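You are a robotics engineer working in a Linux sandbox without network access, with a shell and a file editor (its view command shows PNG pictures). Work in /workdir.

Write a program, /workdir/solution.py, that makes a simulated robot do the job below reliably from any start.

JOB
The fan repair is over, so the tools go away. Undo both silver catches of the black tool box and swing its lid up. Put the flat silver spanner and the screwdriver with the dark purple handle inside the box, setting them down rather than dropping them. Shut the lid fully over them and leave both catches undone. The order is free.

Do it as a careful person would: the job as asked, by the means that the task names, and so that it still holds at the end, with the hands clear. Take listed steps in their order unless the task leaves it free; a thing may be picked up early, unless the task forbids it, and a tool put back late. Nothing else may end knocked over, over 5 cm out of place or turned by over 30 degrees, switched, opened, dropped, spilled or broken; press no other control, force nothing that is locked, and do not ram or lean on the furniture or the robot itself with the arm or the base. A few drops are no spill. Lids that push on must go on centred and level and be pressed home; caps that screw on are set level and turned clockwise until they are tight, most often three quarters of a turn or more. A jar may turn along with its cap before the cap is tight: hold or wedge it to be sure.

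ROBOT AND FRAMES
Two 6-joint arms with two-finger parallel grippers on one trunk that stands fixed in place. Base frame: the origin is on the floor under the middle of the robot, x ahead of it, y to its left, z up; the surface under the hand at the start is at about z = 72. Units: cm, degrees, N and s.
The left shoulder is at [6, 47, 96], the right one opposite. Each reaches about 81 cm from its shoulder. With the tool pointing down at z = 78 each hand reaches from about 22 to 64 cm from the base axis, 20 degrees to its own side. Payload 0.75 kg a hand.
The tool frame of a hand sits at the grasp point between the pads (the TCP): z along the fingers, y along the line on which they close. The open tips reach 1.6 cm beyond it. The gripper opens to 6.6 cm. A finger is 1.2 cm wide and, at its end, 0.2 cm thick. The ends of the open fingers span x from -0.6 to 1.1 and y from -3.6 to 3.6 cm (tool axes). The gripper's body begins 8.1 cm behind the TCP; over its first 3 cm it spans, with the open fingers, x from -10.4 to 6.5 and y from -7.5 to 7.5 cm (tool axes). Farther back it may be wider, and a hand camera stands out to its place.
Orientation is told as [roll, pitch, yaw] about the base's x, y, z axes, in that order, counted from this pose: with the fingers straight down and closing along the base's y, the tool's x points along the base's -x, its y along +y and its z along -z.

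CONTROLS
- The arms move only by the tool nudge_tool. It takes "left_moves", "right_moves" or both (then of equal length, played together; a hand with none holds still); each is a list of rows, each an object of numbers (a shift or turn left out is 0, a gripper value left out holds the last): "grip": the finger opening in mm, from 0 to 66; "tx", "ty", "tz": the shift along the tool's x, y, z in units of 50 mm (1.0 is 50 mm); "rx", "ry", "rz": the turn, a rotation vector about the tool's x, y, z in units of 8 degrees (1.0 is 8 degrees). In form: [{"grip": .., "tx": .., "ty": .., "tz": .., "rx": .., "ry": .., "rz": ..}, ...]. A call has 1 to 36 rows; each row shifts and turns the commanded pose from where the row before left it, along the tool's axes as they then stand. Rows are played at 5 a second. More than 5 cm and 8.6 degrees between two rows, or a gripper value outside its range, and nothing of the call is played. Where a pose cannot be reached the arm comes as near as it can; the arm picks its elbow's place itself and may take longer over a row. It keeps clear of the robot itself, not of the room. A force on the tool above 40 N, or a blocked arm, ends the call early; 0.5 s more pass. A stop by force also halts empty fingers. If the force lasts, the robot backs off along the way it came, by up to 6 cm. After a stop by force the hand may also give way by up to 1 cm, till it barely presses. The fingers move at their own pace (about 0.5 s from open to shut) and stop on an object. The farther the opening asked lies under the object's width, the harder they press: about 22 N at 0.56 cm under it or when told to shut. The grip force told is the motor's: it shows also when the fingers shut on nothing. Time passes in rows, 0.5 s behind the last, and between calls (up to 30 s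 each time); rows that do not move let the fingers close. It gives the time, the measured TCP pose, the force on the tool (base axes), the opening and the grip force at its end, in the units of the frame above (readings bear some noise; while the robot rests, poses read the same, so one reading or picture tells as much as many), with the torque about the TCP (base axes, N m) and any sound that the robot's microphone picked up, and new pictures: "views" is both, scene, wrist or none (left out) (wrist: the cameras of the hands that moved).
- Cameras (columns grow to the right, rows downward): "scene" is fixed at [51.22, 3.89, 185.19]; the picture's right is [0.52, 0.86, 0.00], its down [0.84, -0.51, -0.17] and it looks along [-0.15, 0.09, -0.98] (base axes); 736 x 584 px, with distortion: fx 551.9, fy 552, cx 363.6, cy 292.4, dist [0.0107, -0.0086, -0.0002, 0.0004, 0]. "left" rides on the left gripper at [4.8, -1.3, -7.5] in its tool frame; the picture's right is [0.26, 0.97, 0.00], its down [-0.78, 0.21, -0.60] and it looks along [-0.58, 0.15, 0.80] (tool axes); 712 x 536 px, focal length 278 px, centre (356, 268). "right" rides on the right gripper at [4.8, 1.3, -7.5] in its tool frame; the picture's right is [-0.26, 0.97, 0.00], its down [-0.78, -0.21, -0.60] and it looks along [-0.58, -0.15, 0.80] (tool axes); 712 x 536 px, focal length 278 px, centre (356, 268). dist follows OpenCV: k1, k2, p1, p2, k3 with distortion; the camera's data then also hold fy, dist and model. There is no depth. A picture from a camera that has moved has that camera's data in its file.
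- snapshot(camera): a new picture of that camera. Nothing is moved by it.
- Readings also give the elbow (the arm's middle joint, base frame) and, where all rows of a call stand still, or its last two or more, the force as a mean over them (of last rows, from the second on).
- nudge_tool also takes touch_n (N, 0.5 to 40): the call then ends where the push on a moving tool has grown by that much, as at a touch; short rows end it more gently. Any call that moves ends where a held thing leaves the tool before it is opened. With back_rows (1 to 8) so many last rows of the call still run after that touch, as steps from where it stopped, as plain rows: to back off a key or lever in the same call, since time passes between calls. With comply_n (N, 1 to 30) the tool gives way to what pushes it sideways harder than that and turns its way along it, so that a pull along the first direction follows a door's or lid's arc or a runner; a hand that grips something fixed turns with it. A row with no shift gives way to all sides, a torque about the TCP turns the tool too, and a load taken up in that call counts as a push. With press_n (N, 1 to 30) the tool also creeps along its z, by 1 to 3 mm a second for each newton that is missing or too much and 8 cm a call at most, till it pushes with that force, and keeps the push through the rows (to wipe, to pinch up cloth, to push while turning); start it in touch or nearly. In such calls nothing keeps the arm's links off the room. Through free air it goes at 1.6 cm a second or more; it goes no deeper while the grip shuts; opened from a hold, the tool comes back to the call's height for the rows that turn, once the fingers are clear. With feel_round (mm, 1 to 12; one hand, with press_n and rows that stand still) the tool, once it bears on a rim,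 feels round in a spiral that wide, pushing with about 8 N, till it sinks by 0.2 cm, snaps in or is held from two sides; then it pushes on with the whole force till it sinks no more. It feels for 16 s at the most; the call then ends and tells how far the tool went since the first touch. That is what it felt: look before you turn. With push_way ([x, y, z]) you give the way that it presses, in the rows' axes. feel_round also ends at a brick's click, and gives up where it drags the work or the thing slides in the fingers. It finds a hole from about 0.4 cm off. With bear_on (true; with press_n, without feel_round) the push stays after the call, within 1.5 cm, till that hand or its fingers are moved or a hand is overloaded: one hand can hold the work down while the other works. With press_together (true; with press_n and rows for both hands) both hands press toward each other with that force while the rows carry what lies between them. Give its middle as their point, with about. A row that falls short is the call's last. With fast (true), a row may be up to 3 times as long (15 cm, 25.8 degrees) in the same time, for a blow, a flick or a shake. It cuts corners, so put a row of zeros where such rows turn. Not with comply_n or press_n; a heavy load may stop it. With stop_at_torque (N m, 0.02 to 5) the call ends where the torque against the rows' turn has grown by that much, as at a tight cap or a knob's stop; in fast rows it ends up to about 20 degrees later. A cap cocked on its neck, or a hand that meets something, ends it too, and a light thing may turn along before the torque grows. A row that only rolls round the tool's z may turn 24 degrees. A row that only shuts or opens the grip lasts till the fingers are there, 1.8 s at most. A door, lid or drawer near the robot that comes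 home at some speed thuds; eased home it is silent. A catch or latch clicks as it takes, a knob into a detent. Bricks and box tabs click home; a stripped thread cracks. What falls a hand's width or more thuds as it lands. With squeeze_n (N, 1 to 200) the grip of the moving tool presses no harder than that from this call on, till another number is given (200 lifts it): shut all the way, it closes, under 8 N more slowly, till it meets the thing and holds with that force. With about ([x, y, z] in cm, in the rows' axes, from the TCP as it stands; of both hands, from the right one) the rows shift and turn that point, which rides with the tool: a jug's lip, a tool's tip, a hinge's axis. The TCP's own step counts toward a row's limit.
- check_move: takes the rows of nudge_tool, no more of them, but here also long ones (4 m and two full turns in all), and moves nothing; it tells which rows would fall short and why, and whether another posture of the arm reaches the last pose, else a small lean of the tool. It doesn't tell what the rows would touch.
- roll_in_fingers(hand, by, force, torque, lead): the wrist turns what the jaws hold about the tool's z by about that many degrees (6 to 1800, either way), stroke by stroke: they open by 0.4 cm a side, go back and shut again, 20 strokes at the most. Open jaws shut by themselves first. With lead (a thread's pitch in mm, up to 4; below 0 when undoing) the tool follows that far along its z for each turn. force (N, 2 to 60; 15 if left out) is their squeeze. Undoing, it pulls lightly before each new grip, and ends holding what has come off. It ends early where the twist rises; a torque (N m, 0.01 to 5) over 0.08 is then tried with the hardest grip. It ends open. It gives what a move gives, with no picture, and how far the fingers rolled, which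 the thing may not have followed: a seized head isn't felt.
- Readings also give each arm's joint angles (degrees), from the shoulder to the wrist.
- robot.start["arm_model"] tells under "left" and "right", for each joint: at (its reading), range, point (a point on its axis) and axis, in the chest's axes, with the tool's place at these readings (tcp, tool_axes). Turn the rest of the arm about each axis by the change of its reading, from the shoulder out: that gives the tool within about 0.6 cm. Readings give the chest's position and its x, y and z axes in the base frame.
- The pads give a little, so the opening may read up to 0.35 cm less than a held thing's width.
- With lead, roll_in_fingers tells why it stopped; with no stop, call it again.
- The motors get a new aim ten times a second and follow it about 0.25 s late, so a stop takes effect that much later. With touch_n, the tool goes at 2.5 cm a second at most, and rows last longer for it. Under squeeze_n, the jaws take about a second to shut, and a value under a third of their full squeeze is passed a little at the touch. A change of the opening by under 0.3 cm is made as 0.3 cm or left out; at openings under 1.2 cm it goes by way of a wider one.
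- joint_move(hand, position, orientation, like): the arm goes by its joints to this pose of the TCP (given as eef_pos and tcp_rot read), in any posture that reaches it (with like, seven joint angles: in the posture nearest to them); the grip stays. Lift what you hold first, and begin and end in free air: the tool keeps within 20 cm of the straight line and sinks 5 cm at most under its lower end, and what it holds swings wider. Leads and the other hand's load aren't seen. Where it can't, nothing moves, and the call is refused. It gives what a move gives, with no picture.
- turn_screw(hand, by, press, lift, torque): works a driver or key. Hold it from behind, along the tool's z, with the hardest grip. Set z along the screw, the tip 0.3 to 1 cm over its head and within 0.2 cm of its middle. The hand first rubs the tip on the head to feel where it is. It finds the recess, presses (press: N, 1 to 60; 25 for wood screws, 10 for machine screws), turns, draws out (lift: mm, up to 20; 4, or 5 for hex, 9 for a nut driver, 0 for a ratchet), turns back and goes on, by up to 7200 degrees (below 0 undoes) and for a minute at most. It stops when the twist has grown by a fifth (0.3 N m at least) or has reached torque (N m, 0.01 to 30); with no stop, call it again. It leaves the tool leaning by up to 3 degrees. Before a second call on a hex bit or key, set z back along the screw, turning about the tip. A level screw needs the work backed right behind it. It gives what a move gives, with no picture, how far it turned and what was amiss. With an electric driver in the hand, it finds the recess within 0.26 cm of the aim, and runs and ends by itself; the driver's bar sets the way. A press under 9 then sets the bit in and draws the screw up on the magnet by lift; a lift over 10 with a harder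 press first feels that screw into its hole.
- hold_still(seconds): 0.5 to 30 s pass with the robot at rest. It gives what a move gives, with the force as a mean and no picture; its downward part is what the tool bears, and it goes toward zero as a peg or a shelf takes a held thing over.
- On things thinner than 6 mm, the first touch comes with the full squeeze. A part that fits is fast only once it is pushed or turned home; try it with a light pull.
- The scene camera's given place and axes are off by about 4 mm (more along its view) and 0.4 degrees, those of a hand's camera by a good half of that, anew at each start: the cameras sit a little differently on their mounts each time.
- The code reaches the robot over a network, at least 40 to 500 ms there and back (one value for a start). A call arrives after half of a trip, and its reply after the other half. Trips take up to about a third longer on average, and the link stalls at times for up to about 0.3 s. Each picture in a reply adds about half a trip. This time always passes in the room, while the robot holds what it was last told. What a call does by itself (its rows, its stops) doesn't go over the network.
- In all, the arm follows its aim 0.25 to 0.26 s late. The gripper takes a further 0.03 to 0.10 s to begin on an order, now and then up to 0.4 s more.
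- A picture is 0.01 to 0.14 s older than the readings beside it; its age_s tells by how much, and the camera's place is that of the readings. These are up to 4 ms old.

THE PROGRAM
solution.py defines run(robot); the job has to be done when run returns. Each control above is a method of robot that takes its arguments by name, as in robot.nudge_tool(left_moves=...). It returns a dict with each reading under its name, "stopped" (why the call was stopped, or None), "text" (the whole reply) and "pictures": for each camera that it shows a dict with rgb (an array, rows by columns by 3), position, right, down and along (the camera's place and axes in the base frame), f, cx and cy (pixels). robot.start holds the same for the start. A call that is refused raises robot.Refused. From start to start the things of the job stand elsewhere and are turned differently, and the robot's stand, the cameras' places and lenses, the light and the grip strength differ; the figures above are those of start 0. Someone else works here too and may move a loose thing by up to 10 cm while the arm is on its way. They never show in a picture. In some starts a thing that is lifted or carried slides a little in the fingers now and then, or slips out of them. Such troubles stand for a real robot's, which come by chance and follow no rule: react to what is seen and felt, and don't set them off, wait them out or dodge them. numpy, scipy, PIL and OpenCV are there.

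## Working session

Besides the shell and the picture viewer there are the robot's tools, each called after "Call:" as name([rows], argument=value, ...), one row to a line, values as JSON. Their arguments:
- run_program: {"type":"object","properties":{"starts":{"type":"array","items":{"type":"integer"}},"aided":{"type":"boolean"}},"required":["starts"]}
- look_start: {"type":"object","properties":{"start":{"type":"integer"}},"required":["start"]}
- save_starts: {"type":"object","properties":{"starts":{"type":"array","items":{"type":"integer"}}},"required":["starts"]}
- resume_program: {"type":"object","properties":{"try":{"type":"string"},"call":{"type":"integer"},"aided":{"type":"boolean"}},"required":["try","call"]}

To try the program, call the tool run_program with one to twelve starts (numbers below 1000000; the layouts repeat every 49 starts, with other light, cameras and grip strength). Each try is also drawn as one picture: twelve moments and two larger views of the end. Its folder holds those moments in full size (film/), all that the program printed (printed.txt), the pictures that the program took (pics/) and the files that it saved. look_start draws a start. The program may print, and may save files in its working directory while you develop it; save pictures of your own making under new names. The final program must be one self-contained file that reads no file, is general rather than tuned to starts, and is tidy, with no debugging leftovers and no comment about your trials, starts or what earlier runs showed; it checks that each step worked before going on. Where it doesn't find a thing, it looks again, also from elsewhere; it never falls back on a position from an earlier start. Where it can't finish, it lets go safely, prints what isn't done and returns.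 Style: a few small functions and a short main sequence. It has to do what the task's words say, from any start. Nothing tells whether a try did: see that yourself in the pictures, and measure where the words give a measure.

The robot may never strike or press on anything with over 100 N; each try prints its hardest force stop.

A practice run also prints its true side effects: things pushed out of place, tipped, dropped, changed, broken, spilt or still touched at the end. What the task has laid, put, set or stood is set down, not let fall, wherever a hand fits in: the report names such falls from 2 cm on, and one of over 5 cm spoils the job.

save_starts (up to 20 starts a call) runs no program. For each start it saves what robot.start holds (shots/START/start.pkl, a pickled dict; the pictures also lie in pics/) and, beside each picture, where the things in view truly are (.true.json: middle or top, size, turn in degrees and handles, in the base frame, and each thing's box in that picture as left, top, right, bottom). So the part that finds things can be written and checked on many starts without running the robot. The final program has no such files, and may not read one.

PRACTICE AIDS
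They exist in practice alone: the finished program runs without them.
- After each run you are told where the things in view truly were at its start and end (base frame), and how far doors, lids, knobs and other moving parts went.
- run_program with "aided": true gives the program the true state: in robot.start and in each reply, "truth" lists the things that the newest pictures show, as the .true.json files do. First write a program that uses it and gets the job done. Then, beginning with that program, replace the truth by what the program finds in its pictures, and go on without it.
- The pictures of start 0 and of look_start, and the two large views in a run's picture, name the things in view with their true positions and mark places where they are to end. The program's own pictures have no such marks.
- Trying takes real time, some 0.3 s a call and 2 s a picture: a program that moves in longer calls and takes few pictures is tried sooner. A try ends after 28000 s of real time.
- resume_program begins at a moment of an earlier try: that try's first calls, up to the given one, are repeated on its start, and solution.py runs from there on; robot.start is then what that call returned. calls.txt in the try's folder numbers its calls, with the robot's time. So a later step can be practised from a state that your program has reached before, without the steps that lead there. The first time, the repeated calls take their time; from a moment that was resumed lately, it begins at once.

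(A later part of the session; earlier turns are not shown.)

```bash
cd /workdir; wc -l src/*.py; cat src/p1.py src/p2.py
```

```text
  314 src/p1.py
  216 src/p2.py
  104 src/p3.py
   88 src/p4.py
  109 src/p45.py
  197 src/p5.py
  234 src/p6.py
   57 src/p7.py
 1319 total
"""Put the spanner and the screwdriver away in the tool box. Units: cm and degrees."""
import copy
import itertools

import cv2
import numpy as np
from scipy.ndimage import map_coordinates
from scipy.spatial.transform import Rotation

X, Y, Z = 0, 1, 2
TABLE = 72.0


class Unfinished(Exception):
    """A step of the job could not be done."""


# ---------------------------------------------------------------- geometry

def shift(x=0.0, y=0.0, z=0.0):
    """Translations as 4x4 matrices; the arguments broadcast."""
    offset = np.stack(np.broadcast_arrays(x, y, z), -1)
    pose = np.tile(np.eye(4), offset.shape[:-1] + (1, 1))
    pose[..., :3, 3] = offset
    return pose


def rot(axis, angle):
    """Rotations about X, Y or Z as 4x4 matrices."""
    i, j = (axis + 1) % 3, (axis + 2) % 3
    pose = np.tile(np.eye(4), np.shape(angle) + (1, 1))
    pose[..., i, i] = pose[..., j, j] = np.cos(np.radians(angle))
    pose[..., j, i] = np.sin(np.radians(angle))
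    pose[..., i, j] = -pose[..., j, i]
    return pose


def small_pose(values):
    return shift(*values[:3]) @ rot(X, values[3]) @ rot(Y, values[4]) @ rot(Z, values[5])


def place(pose, points):
    """Points (n, 3) of a frame, seen from outside it."""
    return np.asarray(points, float) @ np.swapaxes(pose[..., :3, :3], -1, -2) + pose[..., None, :3, 3]


def unit(vectors):
    return vectors / np.linalg.norm(vectors, axis=-1, keepdims=True)


def angle_of(y, x):
    return np.degrees(np.arctan2(y, x))


def wrapped(angle):
    return (angle + 180) % 360 - 180


def step_size(step):
    """Length of a motion in cm, 2.5 degrees of turn counting as 1 cm."""
    turn = np.degrees(np.arccos(np.clip((np.trace(step, axis1=-2, axis2=-1) - 2) / 2, -1, 1)))
    return np.maximum(np.linalg.norm(step[..., :3, 3], axis=-1), turn / 2.5)


def fraction(step, share):
    part = shift(*share * step[:3, 3])
    part[:3, :3] = Rotation.from_rotvec(share * Rotation.from_matrix(step[:3, :3]).as_rotvec()).as_matrix()
    return part


def resampled(points, lengths):
    """Evenly spaced points on a polyline, at most one unit of the given segment lengths apart."""
    along = np.r_[0, np.cumsum(lengths + 1e-6)]
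    stops = np.linspace(0, along[-1], int(along[-1]) + 2)
    return np.stack([np.interp(stops, along, column) for column in points.T], -1)


def grid(*axes):
    """All combinations of the given values, one flat array per axis."""
    return [a.ravel() for a in np.meshgrid(*axes, indexing="ij")]


def choices(*axes):
    """Like grid, as columns that broadcast against the steps of a path."""
    return [column[:, None] for column in grid(*axes)]


inverse = np.linalg.inv

# ---------------------------------------------------------------- the arms

LOWEST = np.array([-45, -55, 27, -168, 12, -168])
HIGHEST = np.array([95, 66, 150, 168, 121, 168])
PARKED = np.array([-15, -20, 91, 0, 109, -15.0])
HAND_LENGTH, TIP = 19.97, 1.6


def link_poses(side, q):
    """Frames of the upper arm, the forearm and the tool; side is 1 (right) or -1 (left)."""
    q = np.moveaxis(np.asarray(q, float), -1, 0)
    upper = shift(6, -47 * side, 96) @ rot(Z, side * q[0]) @ rot(Y, q[1])
    fore = upper @ shift(5.95, 0, 30) @ rot(Y, q[2])
    wrist = fore @ shift(z=30) @ rot(Z, side * q[3]) @ rot(Y, q[4]) @ rot(Z, side * q[5])
    return upper, fore, wrist @ shift(z=HAND_LENGTH)


def joints_for(side, tool):
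    """Joint angles that give these tool poses; NaN where there are none."""
    x, y, z = np.moveaxis((tool @ shift(z=-HAND_LENGTH))[..., :3, 3] - [6, -47 * side, 96], -1, 0)
    upper, kink = np.hypot(5.95, 30), angle_of(5.95, 30)
    bend = np.arccos(np.clip((x * x + y * y + z * z - upper ** 2 - 900) / (60 * upper), -1, 1))
    waist, elbow = angle_of(y, x), np.degrees(bend) + kink
    shoulder = angle_of(np.hypot(x, y), z) - angle_of(30 * np.sin(bend), upper + 30 * np.cos(bend)) - kink
    rest = rot(Y, -shoulder - elbow) @ rot(Z, -waist) @ tool
    q = np.stack([side * waist, shoulder, elbow, side * angle_of(rest[..., 1, 2], rest[..., 0, 2]),
                  np.degrees(np.arccos(np.clip(rest[..., 2, 2], -1, 1))),
                  side * angle_of(rest[..., 2, 1], -rest[..., 2, 0])], -1)
    return np.where(((q >= LOWEST) & (q <= HIGHEST)).all(-1, keepdims=True), q, np.nan)


def gravity_load(q):
    """Rough gravity torque on each joint, in N m."""
    _, shoulder, elbow, roll, pitch, _ = np.moveaxis(np.radians(q), -1, 0)
    fore = shoulder + elbow
    hand = np.sin(fore) * np.cos(pitch) + np.cos(fore) * np.cos(roll) * np.sin(pitch)
    at_elbow = 3.3 * np.sin(fore) + 0.65 * hand
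    at_shoulder = at_elbow + 5.7 * np.sin(shoulder) + 1.1 * np.cos(shoulder)
    return at_shoulder[..., None] * np.eye(6)[1] + at_elbow[..., None] * np.eye(6)[2]


def servo_lag(q, way):
    """How far the command leads the joints while they move the given way (-1 to 1)."""
    load = gravity_load(q)
    return way * ([0.15, 0.5, 0.25, 0.25, 0.27, 0.18] + 0.09 * abs(load)) - load * [0, 0.22, 0.13, 0, 0, 0]


class Arm:
    """One arm, moved in true joint angles: reading errors and joint friction are made up for."""

    def __init__(self, robot, hand):
        self.robot, self.hand, self.side = robot, hand, 1 if hand == "right" else -1
        self.errors = np.zeros(14)      # joint offsets (6), sag (2), camera mount (6)
        self.reply, self.heard = robot.start, ""
        self.command, self.way = self.tool, np.zeros(6)
        self.grip, self.jams = 6.6, []      # jams: tool poses at which the hand met something unforeseen

    @property
    def reading(self):
        return np.delete(self.reply[self.hand + "_joint angles"], 2)

    @property
    def gap(self):
        return self.reply[self.hand + "_finger_gap"]

    @property
    def joints(self):
        return self.corrected(self.reading, self.errors)

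    @property
    def tool(self):
        return link_poses(self.side, self.joints)[2]

    @staticmethod
    def corrected(reading, errors):
        return reading + errors[:6] + gravity_load(reading) * np.r_[0, errors[6:8], 0, 0, 0]

    def as_read(self, q):
        return 2 * q - self.corrected(q, self.errors)

    def camera_pose(self, reading, errors):
        mount = shift(4.8, 1.3 * self.side, -7.5) @ rot(Z, 90 + 14.83 * self.side) @ rot(X, -36.65)
        return link_poses(self.side, self.corrected(reading, errors))[2] @ small_pose(errors[8:]) @ mount

    def follow(self, path, grips=None, pace=2.5, free=True, **options):
        """Go through joint waypoints, about pace cm a row. Tells whether the arm got through."""
        grips = np.r_[self.grip, np.broadcast_to(self.grip if grips is None else grips, len(path))]
        points = np.c_[np.vstack([self.joints, path]), grips, np.pad(np.broadcast_to(pace, len(path)), (1, 0), "edge")]
        points = resampled(points, abs(np.diff(points, axis=0)).max(1) / 2)
        tools = link_poses(self.side, points[:, :6])[2]
        steps = np.maximum(step_size(inverse(tools[:-1]) @ tools[1:]), abs(np.diff(points, axis=0)).max(1) / 3)
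        points = resampled(points, steps / points[1:, 7])
        for first in range(0, len(points) - 1, 32):
            if not self.play(points[first:first + 33], free, **(options if first + 33 >= len(points) else {})):
                return False
        return True

    def play(self, points, free, **options):
        """One call of the robot; in free air its reply also corrects the tracked command."""
        rows = []
        for before, point in zip(points, points[1:]):
            q = point[:6]
            self.way = np.clip(self.way + (q - before[:6]) / 0.12, -1, 1)
            goal = link_poses(self.side, self.as_read(q) + servo_lag(q, self.way))[2]
            step = inverse(self.command) @ goal
            step = fraction(step, min(1, 3.3 / (step_size(step) + 1e-9)))
            self.command = self.command @ step
            turn = Rotation.from_matrix(step[:3, :3]).as_rotvec(degrees=True)
            values = np.r_[step[:3, 3] / 5, turn / 8, np.clip(10 * point[6], 0, 66)]
            rows.append(dict(zip(("tx", "ty", "tz", "rx", "ry", "rz", "grip"), values.tolist())))
        self.grip = points[-1, 6]
        self.reply = self.robot.nudge_tool(**{self.hand + "_moves": rows + [{}] * 2}, **options)
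        self.heard += "".join(line for line in self.reply["text"].splitlines() if "heard" in line)
        slip = inverse(self.command) @ link_poses(self.side, self.reading + servo_lag(self.reading, self.way))[2]
        if self.reply["stopped"] or step_size(slip) > 4:
            self.command, self.way = link_poses(self.side, self.reading)[2], np.zeros(6)
            return False
        if "out of reach" in self.reply["text"]:        # the remaining rows were not played
            self.command = self.command @ slip
        elif free:
            self.command = self.command @ fraction(slip, 0.8 * min(1, 1.5 / (step_size(slip) + 1e-9)))
        return True

    def short_of(self, q):
        """How far the fingertips are from their place at a joint pose."""
        return np.linalg.norm((self.tool - link_poses(self.side, q)[2]) @ [0, 0, TIP, 1])

    def settle(self, q, within=0.12):
        """Home in on a joint pose in free air."""
        for _ in range(3):
            if self.short_of(q) > within:
                self.follow([q])


# ---------------------------------------------------------------- keeping clear

def hand_shape(gap, fingers=5):
    """Balls (x, y, z, radius) that cover the hand, in the tool frame; fewer finger sections leave out the tips."""
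    balls = [(0, 0, z, 3.6) for z in (-13, -17, -20)] + [(5, 0, -8, 2.0), (-8, 0, -10.5, 2.6), (-7, 0, -13, 3.2)]
    balls += [(x, y, -9.8, 1.8) for x in (-1.2, 1.2) for y in (-5.9, -3, 0, 3, 5.9)]
    balls += [(x, j * y, z, 1.25) for x, y, z in ((-9.5, 1, -11), (-0.5, gap / 2 + 2.7, -8)) for j in (-1, 1)]
    for back, thick, half in ((8, 2.4, 3.3), (6, 2.4, 3.0), (3.5, 1.6, 1.9), (1.5, 0.8, 1.1), (0.15, 0.3, 0.6))[:fingers]:
        balls += [(0.2 + i * (half - thick / 2), j * (gap + thick) / 2, TIP - back, thick / 2)
                  for i in (-1, 1) for j in (-1, 1)]
    return np.array(balls)


def block(frame, low, high):
    """An obstacle: the inverse of its centre's pose, and its half sizes."""
    low, high = np.array(low, float), np.array(high, float)
    return np.float32(inverse(frame @ shift(*(low + high) / 2))), np.float32((high - low)[:, None] / 2)


def distance(blocks, points):
    """Distance of points (..., n, 3) from the nearest obstacle."""
    columns, nearest = np.ascontiguousarray(points.reshape(-1, 3).T, np.float32), np.float32(np.inf)
    for to_block, half in blocks:
        out = abs(to_block[:3, :3] @ columns + to_block[:3, 3:]) - half
        nearest = np.minimum(nearest, np.sqrt((np.maximum(out, 0) ** 2).sum(0)) + np.minimum(out.max(0), 0))
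    return nearest.reshape(points.shape[:-1])


def clearance(side, q, shape, blocks):
    """Least room between the obstacles and the arm with this hand shape; -9 out of reach."""
    _, fore, tool = link_poses(side, q)
    points = np.concatenate([place(tool, shape[:, :3]), place(fore, [(0, 0, z) for z in range(0, 30, 5)])], -2)
    return np.nan_to_num((distance(blocks, points) - np.r_[shape[:, 3], [3.8] * 6]).min(-1), nan=-9)


ROBOT = [block(np.eye(4), (-30, -60, 78), (18, 60, 83.5)), block(np.eye(4), (-25, -8, 78), (-8, 8, 200))]
WALLS = [block(np.eye(4), (-50, -120, 0), (150, -76, 200)), block(np.eye(4), (-50, 85, 0), (150, 120, 200))]


def table_top(height=0.0):
    return [block(np.eye(4), (-50, -120, 0), (150, 120, TABLE + height))]


def route(side, start, goal, shape, blocks):
    """Joint waypoints to the goal that keep 3 cm of room, or as much as the ends have, or at need less."""
    rng, share = np.random.default_rng(0), np.linspace(0, 1, 33)[1:-1]
    weights = np.maximum(1 - abs(3 * share[:, None] - np.arange(4)), 0)
    at_start, at_goal = clearance(side, [start, goal], shape, blocks)
    near_ends = np.minimum(at_start + 12 * share, at_goal + 12 * (1 - share))
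    for room, less in ((3, 0.3), (2.5, 0.8), (2, 1.2)):
        for spread in (0, 8, 16, 16, 30, 30, 45, 45):
            vias = np.array([2 * start + goal, start + 2 * goal]) / 3
            vias = vias + spread * (rng.normal(size=(150, 1, 6)) + 0.6 * rng.normal(size=(150, 2, 6)))
            vias = np.clip(vias[:150 if spread else 1], LOWEST, HIGHEST)
            ways = np.concatenate([np.tile(start, (len(vias), 1, 1)), vias, np.tile(goal, (len(vias), 1, 1))], 1)
            ways = ways[(clearance(side, weights @ ways, shape, blocks) >= np.minimum(room, near_ends) - less).all(1)]
            if len(ways):
                return ways[np.linalg.norm(np.diff(ways, axis=1), axis=2).sum(1).argmin(), 1:]
        if start is not PARKED and goal is not PARKED:
            return np.vstack([route(side, start, PARKED, shape, blocks), route(side, PARKED, goal, shape, blocks)])
    raise Unfinished("there is no free way for an arm")


def travel(arm, goal, blocks, grip=None, load=(), **options):
    """Move through free air to a joint pose."""
    shape = np.vstack([hand_shape(arm.gap), hand_shape(arm.gap if grip is None else grip), *load])
    for pace in (2.5, 1.2, 1.2):
        if arm.follow(route(arm.side, arm.joints, goal, shape, blocks), grip, pace, **options):
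            return
    raise Unfinished(f"the {arm.hand} arm is held up on its way")


def path_costs(arm, tools, shape, blocks, room=0.3):
    """How hard these tool paths (paths, poses, 4, 4) are on the arm; infinite where the reach or the room is lacking."""
    q = joints_for(arm.side, tools)
    strain = np.maximum(1 - np.minimum(q - LOWEST, HIGHEST - q) / [10, 10, 20, 20, 20, 20], 0).sum(-1).max(-1)
    jump = abs(np.diff(q, axis=1)).max((1, 2))
    costs = np.where(jump < 30, 2 * strain + jump / 30, np.inf)
    guard = clearance(arm.side, arm.as_read(q[jump < 30]), hand_shape(6.6), ROBOT)      # as the robot checks itself
    spare = np.minimum(clearance(arm.side, q[jump < 30], shape, blocks) - room, guard - 0.5).min(-1)
    costs[jump < 30] += np.where(spare < 0, np.inf, np.maximum(1.5 - spare, 0) ** 2)
    for jam in arm.jams:
        costs += 6 * np.exp(-(step_size(inverse(jam) @ tools).min(-1) / 7) ** 2)
    return costs


def best_path(arms, tools, cost, shape, blocks):
    """The easiest of these tool paths as (cost, arm, joint path); no arm if none can be followed."""
    costs = cost + np.array([path_costs(arm, tools, shape, blocks) for arm in arms])
    hand, index = np.unravel_index(costs.argmin(), costs.shape)
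    return costs.min(), arms[hand] if costs.min() < np.inf else None, joints_for(arms[hand].side, tools[index])
# ---------------------------------------------------------------- pictures

class View:
    """A picture; a hand's picture keeps the arm and its joint readings."""

    def __init__(self, picture, arm=None):
        self.arm, self.reading = arm, arm and arm.reading
        self.rgb = picture["rgb"]
        self.lens = np.array([[picture["f"], 0, picture["cx"] - 0.5],
                              [0, picture.get("fy", picture["f"]), picture["cy"] - 0.5], [0, 0, 1]])
        if "dist" in picture:
            self.rgb = cv2.undistort(self.rgb, self.lens, np.array(picture["dist"]))
        self.told = shift(*picture["position"])
        self.told[:3, :3] = np.column_stack([picture["right"], picture["down"], picture["along"]])
        self.pose = arm.camera_pose(arm.reading, arm.errors) if arm else self.told
        self.logs = np.log(cv2.GaussianBlur(self.rgb.astype(np.float32), (0, 0), 0.7) + 4)
        self.warmth, self.light = self.logs[..., 0] - self.logs[..., 2], self.logs.mean(-1)

    def pixels(self, points):
        seen = place(inverse(self.pose), points) @ self.lens.T
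        return seen[..., :2] / np.maximum(seen[..., 2:], 1e-3)

    def rays(self, pixels):
        return unit(np.c_[pixels, np.ones(len(pixels))] @ inverse(self.lens).T)

    def unhidden(self, pixels):
        """Which pixels the open fingers leave free."""
        return (pixels[..., 1] < 175) | (abs(pixels[..., 0] - 356) < 70) | (self.arm is None)

    def sample(self, image, pixels):
        """Values at these pixels; NaN outside the picture and on the fingers."""
        values = map_coordinates(image, [pixels[..., 1], pixels[..., 0]], order=1, cval=np.nan)
        return np.where(self.unhidden(pixels), values, np.nan)


def fit(misses, values, sigmas, tolerance, means):
    """Two robust Gauss-Newton steps; misses beyond the tolerance count less and less."""
    for _ in range(2):
        now = misses(values)
        weights = 1 / np.hypot(tolerance, now) / np.sqrt(2)
        slopes = np.array([misses(values + 1e-3 * step) - now for step in np.diag(sigmas)]) * weights / 1e-3
        pull = slopes @ (weights * now) + (values - means) / sigmas
        values = values - sigmas * np.linalg.solve(slopes @ slopes.T + np.eye(len(values)), pull)
    return values


def turned(poses, vectors):
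    return (poses[..., :3, :3] @ vectors[..., None])[..., 0]


def joined(parts):
    return [np.concatenate(column) for column in zip(*parts)]


# ---------------------------------------------------------------- finding the box

HINGE = shift(-10.7, 0, 84.4)       # in the box's frame: x out of its front, z the height
BODY_PROFILE = [(0.8, 72), (0.35, 84.3)]       # (inset from 40 x 21 cm, height)
LID_PROFILE = [(0, 84.4), (0.4, 88.5), (0.56, 89.1), (1.0, 89.54), (1.6, 89.7)]
OPEN_LID_PROFILE = np.add(LID_PROFILE, (0.25, 0))
SHUT, OPEN = 0, 105
CATCH_PIVOT, CATCH_SPACING = shift(10.7, 0, 82.3), 11.2


def flat_pose(values):
    return shift(values[0], values[1]) @ rot(Z, values[2])


def lid_swing(angle):
    """The motion of the lid in the box's frame."""
    return HINGE @ rot(Y, -np.asarray(angle)) @ inverse(HINGE)


def outline(eye, lid, count):
    """Points on the box's silhouette from an eye (box frame), their edges' directions and outward normals."""
    parts = []
    for swing, profile in [(0, BODY_PROFILE), (lid, OPEN_LID_PROFILE)] if lid else [(0, BODY_PROFILE[:1] + LID_PROFILE)]:
        rings = place(lid_swing(swing), [[(i * (10.5 - inset), j * (20 - inset), z)
                                          for i, j in ((1, 1), (-1, 1), (-1, -1), (1, -1))] for inset, z in profile])
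        starts, edges = rings.reshape(-1, 3), (np.roll(rings, 1, axis=1) - rings).reshape(-1, 3)
        normals = unit(np.cross(starts - eye, edges))
        normals *= np.sign(normals @ (eye - starts.mean(0)))[:, None]
        outer = (normals @ (starts - eye).T).max(1) < 1e-6
        parts.append(joined([((starts + share * edges)[outer], edges[outer], normals[outer])
                             for share in np.linspace(0.14, 0.86, count)]))
    if lid:
        parts = [[column[((own[0] - eye) @ other[2].T).max(1) > 2] for column in own] for own, other in (parts, parts[::-1])]
    return joined(parts)


def find_edges(view, box, lid, reach):
    """Look across the outline for the step from box to background: points, directions and the rays that saw them."""
    points, edges, normals = outline(place(inverse(box), view.pose[None, :3, 3])[0], lid, 24)
    pixels = view.pixels(place(box, points))
    across = unit(view.pixels(place(box, points + 0.05 * normals)) - pixels)
    steps = np.arange(-reach - 1, reach + 1.1, 0.25)
    profile = view.sample(view.warmth + 0.3 * view.light, pixels[:, None] + steps[:, None] * across[:, None])
    rise = np.nan_to_num(profile[:, 8:] - profile[:, :-8])
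    seen = rise.max(1) > 0.14
    return points[seen], edges[seen], view.rays(pixels + steps[4:-4][rise.argmax(1), None] * across)[seen]


def edge_misses(cameras, points, edges, rays):
    """By how many pixels the rays pass the box's edges, for cameras in the box's frame."""
    return 278 * (unit(np.cross(turned(cameras, rays), edges)) * unit(points - cameras[..., :3, 3])).sum(1)


def find_box(view, lid, near, spread, turn):
    """The box as (x, y, heading) around a guess in a scene picture, and the share of its outline that shows."""
    x, y = grid(near[0] + np.arange(-spread, spread + 1), near[1] + np.arange(-spread, spread + 1))
    best = (-np.inf,)
    for heading in near[2] + np.arange(-turn, turn + 1, 3):
        eye = place(inverse(flat_pose((*near[:2], heading))), view.pose[None, :3, 3])[0]
        points, _, normals = outline(eye, lid, 6)
        outside, inside = (view.sample(view.warmth + 0.3 * view.light,
                                       view.pixels(place(flat_pose((x, y, heading)), points + out * normals)))
                           for out in (0.9, -0.9))
        steps = np.clip((outside - inside) / 0.35, -0.3, 1)
        scores = np.nansum(steps, 1) / len(points)
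        top = scores.argmax()
        best = max(best, (scores[top], x[top], y[top], heading, np.nanmean(steps[top])))
    box = np.array(best[1:4], float)
    for reach in (9, 6, 4, 2, 2):
        found = find_edges(view, flat_pose(box), lid, reach)
        found = [column[found[0][:, Z] > TABLE + 1] for column in found]    # the walls mirror the table at their foot
        box = fit(lambda at: edge_misses(inverse(flat_pose(at)) @ view.pose, *found), box, np.ones(3), reach / 8, box)
    return box, best[4]


def lid_top(view, box):
    """Log brightness of the place where the top of the shut lid lies."""
    return top_view(view, flat_pose(box) @ shift(z=89.7), 17)[..., round(9 / CELL):-round(9 / CELL)].mean(0)


def catch_looks(view, box):
    """Log brightness of the places where the undone catches stand out; one row for each catch."""
    side, x, y, z = grid([-1, 1], np.arange(12.5, 15.1, 0.5), np.arange(-1, 1.1, 0.5), [81.7])
    return view.sample(view.light, view.pixels(place(flat_pose(box), np.c_[x, y + side * CATCH_SPACING, z]))).reshape(2, -1)


def catch_shine(views, box):
    """How much brighter than the wall beside them the places of the shut catches look."""
    shines = [0.0]
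    for view, y in itertools.product(views, (-CATCH_SPACING, CATCH_SPACING)):
        spots = place(flat_pose(box), [(11.7, y, 84), (10.5, y / 2, 83), (10.5, y * 1.5, 83)])
        if unit(view.pose[:3, 3] - spots[0]) @ flat_pose(box)[:3, 0] > 0.35:
            light = view.sample(view.light, view.pixels(spots))
            shines.append(light[0] - light[1:].max())
    return np.nanmedian(shines)


# ---------------------------------------------------------------- calibration

ARM_SIGMAS = np.r_[1, 0.6, 0.6, 4, 1.5, 2, 0.04, 0.1, [0.25] * 3, [0.3] * 3]
SCENE_SIGMAS = np.r_[0.4, 0.4, 1.2, [0.4] * 3]


def features(view):
    """SIFT features as rays and descriptors."""
    grey = (255 * (cv2.cvtColor(view.rgb, cv2.COLOR_RGB2GRAY) / 255) ** 0.6).astype(np.uint8)
    spots, looks = cv2.SIFT_create(2000, contrastThreshold=0.012).detectAndCompute(grey, None)
    pixels = np.array([spot.pt for spot in spots]) - 0.25
    keep = view.unhidden(pixels)
    return view.rays(pixels[keep]), np.sqrt(looks / looks.sum(1, keepdims=True))[keep]


def matches(views):
    """Pairs of rays to the same spot: first views, their rays, second views, their rays."""
    found, poses, pairs = [features(view) for view in views], np.array([view.pose for view in views]), []
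    for i, j in zip(*np.triu_indices(len(views), 1)):
        gaps = np.sqrt(np.maximum(2 - 2 * found[i][1] @ found[j][1].T, 0))
        best, two = gaps.argmin(1), np.partition(gaps, 1, axis=1)
        sure = (two[:, 0] < 0.78 * two[:, 1]) & (gaps.argmin(0)[best] == np.arange(len(best)))
        pair = np.full(sure.sum(), i), found[i][0][sure], np.full(sure.sum(), j), found[j][0][best[sure]]
        near = abs(ray_misses(poses, *pair)) < 50
        pairs.append([column[near & (near.sum() >= 8)] for column in pair])
    return joined(pairs)


def ray_misses(poses, i, first, j, second):
    """By how many pixels matched rays pass each other."""
    base, first, second = unit(poses[i, :3, 3] - poses[j, :3, 3]), turned(poses[i], first), turned(poses[j], second)
    across = np.cross(base, first), np.cross(base, second)
    return 278 * (across[0] * second).sum(1) / np.sqrt((across[0] ** 2 + across[1] ** 2).sum(1))


def calibrate(arms, views, scene, box):
    """Fit both arms' errors, the scene camera's and the box's place to all pictures.

    The views come arm by arm. Gives the scene camera's pose, the box and the median miss in pixels."""
    readings = [np.reshape([view.reading for view in views if view.arm is arm], (-1, 6)) for arm in arms]
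    pairs, views = matches(views), views + [scene]

    def cameras(values):
        hands = [arm.camera_pose(*known) for arm, *known in zip(arms, readings, values[:28].reshape(2, 14))]
        return np.concatenate(hands + [[scene.told @ small_pose(values[28:34])]])

    def misses(values):
        poses = cameras(values)
        in_box = inverse(flat_pose(values[34:])) @ poses
        return np.r_[ray_misses(poses, *pairs), edge_misses(in_box[seen_by], *edges)]

    values = means = np.r_[np.zeros(34), box]
    for tolerance, reach in ((12, 0), (6, 0), (3, 0), (1.5, 0), (0.8, 0), (4, 16), (2, 8), (1, 4), (0.6, 2.5), (0.5, 2.5)):
        for view, pose in zip(views, cameras(values)):
            view.pose = pose
        found = [find_edges(view, flat_pose(values[34:]), SHUT, reach) for view in (views if reach else [scene])]
        edges = joined(found)
        seen_by = np.repeat(np.arange(-len(found), 0), [len(part[0]) for part in found])
        values = fit(misses, values, np.r_[ARM_SIGMAS, ARM_SIGMAS, SCENE_SIGMAS, 2, 2, 2], tolerance, means)
    arms[0].errors, arms[1].errors = values[:28].reshape(2, 14)
    for view, pose in zip(views, cameras(values)):
        view.pose = pose
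    return values[34:], np.median(abs(misses(values)))
```

```bash
cd /workdir; cat src/p3.py src/p4.py
```

```text
# ---------------------------------------------------------------- paths at the box

DOWN = rot(Y, 180)
PAD = shift(0.25, 0, TIP)       # the middle between the fingertips' ends


def box_blocks(box, lid, undone=()):
    """The box's walls, its catches, and its lid with the lip and the handle, as obstacles."""
    blocks = [block(box @ rot(Z, turn), (out - 0.6, -half, TABLE), (out, half, 84.3))
              for turn, out, half in ((0, 10.2, 19.7), (90, 19.7, 10.2), (180, 10.2, 19.7), (270, 19.7, 10.2))]
    blocks += [block(box @ shift(y=side * CATCH_SPACING), (10.5, -1.9, 80), (15.6, 1.9, 82.5) if side in undone else (12.3, 1.9, 86.5))
               for side in (-1, 1)]
    if lid is not None:
        blocks += [block(box @ lid_swing(lid), (-10.2, -19.8, 84.4), (10.2, 19.8, 89.7)),
                   block(box @ lid_swing(lid), (10.2, -13, 84.4), (11.2, 13, 86.5)),
                   block(box @ lid_swing(lid), (-1.1, -8, 89.7), (1.1, 8, 91.7))]
    return blocks


def keyframes(*rows):
    """The columns of a table of key poses, with steps put in between."""
    return resampled(np.array(rows, float), np.full(len(rows) - 1, 2.0 - 1e-3)).T


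def catch_paths(box, side):
    """Shut fingertips slide down the lid behind a catch's tab and lever it out and down."""
    out, up, late = np.array([(1.2, 8.5, 0), (0.3, 6.6, 0), (-0.1, 5.3, 0), (-0.1, 4.3, 0), (0.2, 3.2, 0), (1.5, 2.7, 0.3),
                              (2.7, 1.9, 0.6), (3.6, 0.5, 1), (3.9, -1.3, 1), (4.1, 1.5, 1), (4.1, 5, 1), (3.5, 9, 1)]).T
    tilt, more, last_lean, roll, twist = choices(np.arange(-30, 31, 10), [0, 4, 8], [-5, 0, 5, 12], [90, -90], [-30, 0, 30])
    lean = (4 + abs(tilt) / 5 + more) * (1 - late) + last_lean * late
    tips = box @ CATCH_PIVOT @ shift(out, side * CATCH_SPACING, up) @ rot(X, tilt) @ rot(Y, lean)
    cost = abs(tilt) / 30 + (8 - more) / 4 + (12 - last_lean) / 20 + abs(twist) / 60
    return tips @ rot(Z, roll + late * twist) @ DOWN @ inverse(PAD), cost.ravel()


# Key poses of the lower fingertip at the lid's front edge:
# lid angle, distance out from the edge and up from it, depth under it, the hand's turn against the lid, finger gap.
LIFT_BY_LIP = [(0, 4, -0.7, 0, -15, 6.6), (0, -0.2, -0.7, 0, -15, 6.6), (1, -0.2, 0, 0, -22, 6.6), (5, -0.3, 0, 0, -28, 6.6)]
SWING_BY_RIM = [(8, -0.3, 0, 1.2, -18, 6.6), (15, -0.3, 0, 1.8, -10, 6.6), (27, -0.3, 0, 2, 5, 6.6),
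                (40, -0.1, 0, 2, 22, 6.6), (50, 0.1, 0, 2, 35, 5), (52, 0.5, 1, 2, 42, 0), (57, 0.4, 0.55, 2, 55, 0),
                (62, 0.3, 0.2, 2, 70, 0), *[(angle, -0.1, 0, 2.2, 84, 0) for angle in (67, 80, 92, 104)],
                (104, -2.1, 0, 2.2, 84, 4), (104, -2.1, 0, -3.5, 84, 4)]
LOWER_BY_LIP = [(4, -0.2, 0, 0, -23, 6.6), (1, 0, 0, 0, -22, 6.6), (0, 0.4, -0.3, 0, -20, 6.6), (0, 4, -0.3, 0, -20, 6.6)]
RIM_KEYS = {OPEN: keyframes(*LIFT_BY_LIP, *SWING_BY_RIM), SHUT: keyframes(*SWING_BY_RIM[::-1], *LOWER_BY_LIP)}
HANDLE_ANGLES = {OPEN: np.linspace(0, 103, 21), SHUT: np.linspace(103, 0, 21)}


def rim_paths(box, keys):
    """One finger carries the lid by its lip, then by its rim; near upright the jaws pinch its front wall."""
    angle, out, up, depth, turn, gap = keys
    yaw, last_yaw, spot, roll = choices(np.arange(-45, 46, 15), np.arange(-45, 46, 15), [-15, -7, 0, 7, 15], [0, 180])
    cost = abs(yaw) / 45 + abs(last_yaw) / 90 + abs(spot) / 10
    yaw = yaw + (last_yaw - yaw) * np.minimum(angle / 63, 1)
    touch = box @ lid_swing(angle) @ shift(10.5 + out, spot * np.interp(angle, (25, 49), (0, 1)), 84.4 + up) @ rot(Y, turn)
    tips = touch @ shift(0.6 * abs(np.sin(np.radians(yaw))) - depth, 0, gap / 2) @ rot(Z, yaw)
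    return tips @ rot(Y, -90) @ rot(Z, 90 + roll) @ inverse(PAD), cost.ravel()


def handle_paths(box, motions):
    """The jaws come down on the carry handle, take it through the motions (box frame) and draw back."""
    tilt, lean, spot, roll = choices(np.arange(-50, 51, 10), [0, 10, 20], [-4, 0, 4], [90, -90])
    cost = abs(tilt) / 100 + lean / 15 + abs(spot) / 20
    back = np.r_[4, np.zeros(len(motions)), 4]
    motions = np.concatenate([motions[:1], motions, motions[-1:]])
    grasp = box @ motions @ shift(0, spot, 91.2) @ rot(Y, lean) @ shift(z=0.6 * abs(np.sin(np.radians(tilt))) + lean / 50 - 1.1)
    return grasp @ rot(X, tilt) @ shift(z=back) @ rot(Z, roll) @ DOWN @ inverse(PAD), cost.ravel()


def fork_paths(box, goal):
    """The open jaws straddle the carry handle, twist against it and so slide the box to the goal."""
    share, twist, back = keyframes((0, 60, 5), (0, 60, 0), (0, 33, 0), (0.5, 33, 0), (1, 33, 0), (1, 60, 0), (1, 60, 5))
    tilt, spot, roll = choices(np.arange(-40, 41, 10), [-2, 0, 2], [0, 180])
    way = 1 if goal[2] > box[2] else -1
    fork = flat_pose((box + share[:, None] * (goal - box)).T) @ shift(0, spot, 91.2) @ rot(Z, -way * twist) @ rot(Y, tilt)
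    tips = fork @ shift(z=back + abs(tilt) / 200 - 1.1)
    return tips @ rot(Z, roll) @ DOWN @ inverse(PAD), (abs(tilt) / 40 + abs(spot) / 4).ravel()


def viewpoints(arm, target, blocks, spread, slant, nearest, farthest):
    """Joint poses in free air whose camera sees a place near the target (x, y, z) past the fingers."""
    draws = np.random.default_rng(1).uniform((-spread, -spread, 0, 0, nearest, 0), (spread, spread, 360, 1, farthest, 360), (6000, 6))
    x, y, around, aslant, away, roll = draws.T
    cameras = shift(*target) @ shift(x, y) @ rot(Z, around) @ rot(Y, 180 - slant * aslant ** 0.5) @ shift(z=-away)
    mount = inverse(arm.tool) @ arm.camera_pose(arm.reading, arm.errors)
    q = joints_for(arm.side, cameras @ rot(Z, roll) @ rot(X, -22) @ inverse(mount))
    return q[clearance(arm.side, q, hand_shape(6.6), blocks) > 2.5]


def lookouts(arm, box, blocks, count=10):
    """A short tour of varied viewpoints round the box."""
    q = viewpoints(arm, (*box[:2], 89), blocks, 10, 60, 24, 42)
    q = q[q[:, 2] > 42][:4 * count]
    if len(q) < count:
        return []
    gaps = np.linalg.norm((q[:, None] - q) / [0.6, 0.8, 1, 1.2, 1, 2.5], axis=2)
    chosen = [np.linalg.norm(q - arm.joints, axis=1).argmin()]
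    while len(chosen) < count:
        chosen.append(gaps[chosen].min(0).argmax())
    tour = [chosen.pop(0)]
    while chosen:
        tour.append(chosen.pop(np.linalg.norm(q[chosen] - q[tour[-1]], axis=1).argmin()))
    return q[tour]


# ---------------------------------------------------------------- finding the tools

CELL = 0.25
SEEN = 0.42     # the least score of a tool that is really there


def silver(red, green, blue):
    return (red + green + blue) / 3 - 2 * np.maximum(red - blue - 0.15, 0)


def scarlet(red, green, blue):
    return red - np.maximum(green, blue)


def purple(red, green, blue):
    return 6 * np.minimum((red + blue) / 2 - green, 0.3 - (red - green) / 2)


class Tool:
    """A tool along its own x. Stripes (colour, from, to, width) tell its look, balls (x, radius) its shape."""

    def __init__(self, name, height, width, balance, rolls, stripes, balls):
        self.name, self.height, self.width, self.balance, self.stripes = name, height, width, balance, stripes
        self.opening, self.rolls = width + 1.8, rolls
        self.shape = np.array([(x, 0, 0, radius) for x, radius in balls])
        self.spot, self.stowed, self.misses = None, False, 0    # spot: where it was last seen, as x, y, heading

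    def held_by(self, arm):
        return abs(arm.gap - self.width) < 0.75

    def seen_at(self, spot):
        """A tool that looks the same from both ends keeps the heading it had."""
        if self.spot is not None and not self.balance and abs(wrapped(spot[2] - self.spot[2])) > 90:
            spot = spot + (0, 0, 180)
        self.spot = spot

    @property
    def rest(self):
        return flat_pose(self.spot) @ shift(z=TABLE)

    def balls_in(self, frame):
        return place(inverse(frame) @ self.rest @ shift(z=self.height), self.shape[:, :3])


def rolls_up_to(most, step, cost):
    """Sideways tilts of the hand, each with its cost."""
    return [(roll, cost * (roll / most) ** 2) for roll in range(-most, most + 1, step)]


def tools_to_put_away():
    return [Tool("spanner", 0.4, 1.5, 0.0, rolls_up_to(9, 3, 12), [(silver, x, x + 4.5, 1.5) for x in (-6.9, -2.4, 2.1)],
                 [(-7.5, 1.2), (-5, 0.8), (-2.5, 0.8), (0, 0.8), (2.5, 0.8), (5, 0.9), (7.2, 1.5)]),
            Tool("screwdriver", 1.4, 2.6, -4.5, rolls_up_to(40, 5, 1.5), [(purple, -9, -3.5, 2.6), (scarlet, -0.7, 2, 1.3)],
                 [(-8.3, 1.4), (-6, 1.4), (-4, 1.4), (-2, 1.1), (1, 0.7), (4, 0.4), (7, 0.4), (9.3, 0.4)])]


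def top_view(view, frame, reach):
    """Log colours of a square of the frame's xy plane, rows along its y."""
    x, y = np.meshgrid(*[np.arange(-reach, reach + CELL / 2, CELL)] * 2)
    pixels = view.pixels(place(frame, np.stack([x, y, 0 * x], -1)))
    return np.array([view.sample(view.logs[..., channel], pixels) for channel in range(3)])


def find_tool(view, tool, near=(45, 0), reach=66):
    """The likeliest (x, y, heading) of a lying tool, and how well its stripes stand out from both their sides.

    In a search round the tool's last spot, a fainter match is enough at that very spot."""
    logs = top_view(view, shift(*near[:2], TABLE + tool.height), reach)
    maps = {colour: colour(*logs) for colour, *_ in tool.stripes}
    maps = {colour: np.fmax(values, np.nanmedian(values)) for colour, values in maps.items()}
    middle, best = reach / CELL, (0.0, None)
    favour = np.where(np.hypot(*np.indices(logs[0].shape) - middle) < 3 / CELL * (near is tool.spot), 1.6, 1)
    for heading in range(0, 360, 3):
        turn = cv2.getRotationMatrix2D((middle, middle), heading, 1)
        turned_maps = {colour: cv2.warpAffine(values, turn, values.shape, borderMode=cv2.BORDER_REPLICATE)
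                       for colour, values in maps.items()}
        score = favour ** len(tool.stripes)
        for colour, start, end, width in tool.stripes:
            mean = cv2.blur(turned_maps[colour], (round((end - start) / CELL) | 1, round(0.85 * width / CELL) | 1))
            sides = np.maximum(*(np.roll(mean, round(side * (width / 2 + 1.7) / CELL), 0) for side in (-1, 1)))
            score = score * np.roll(np.maximum(mean - sides, 0), -round((start + end) / 2 / CELL), 1)
        _, top, _, cell = cv2.minMaxLoc(score)
        x, y, _ = place(flat_pose((*near[:2], heading)), [(*CELL * (np.array(cell) - middle), 0)])[0]
        if top > best[0] and 17 < x < 70 and -56 < y < 62:
            best = top, np.array([x, y, heading])
    return best[1], best[0] ** (1 / len(tool.stripes))
```

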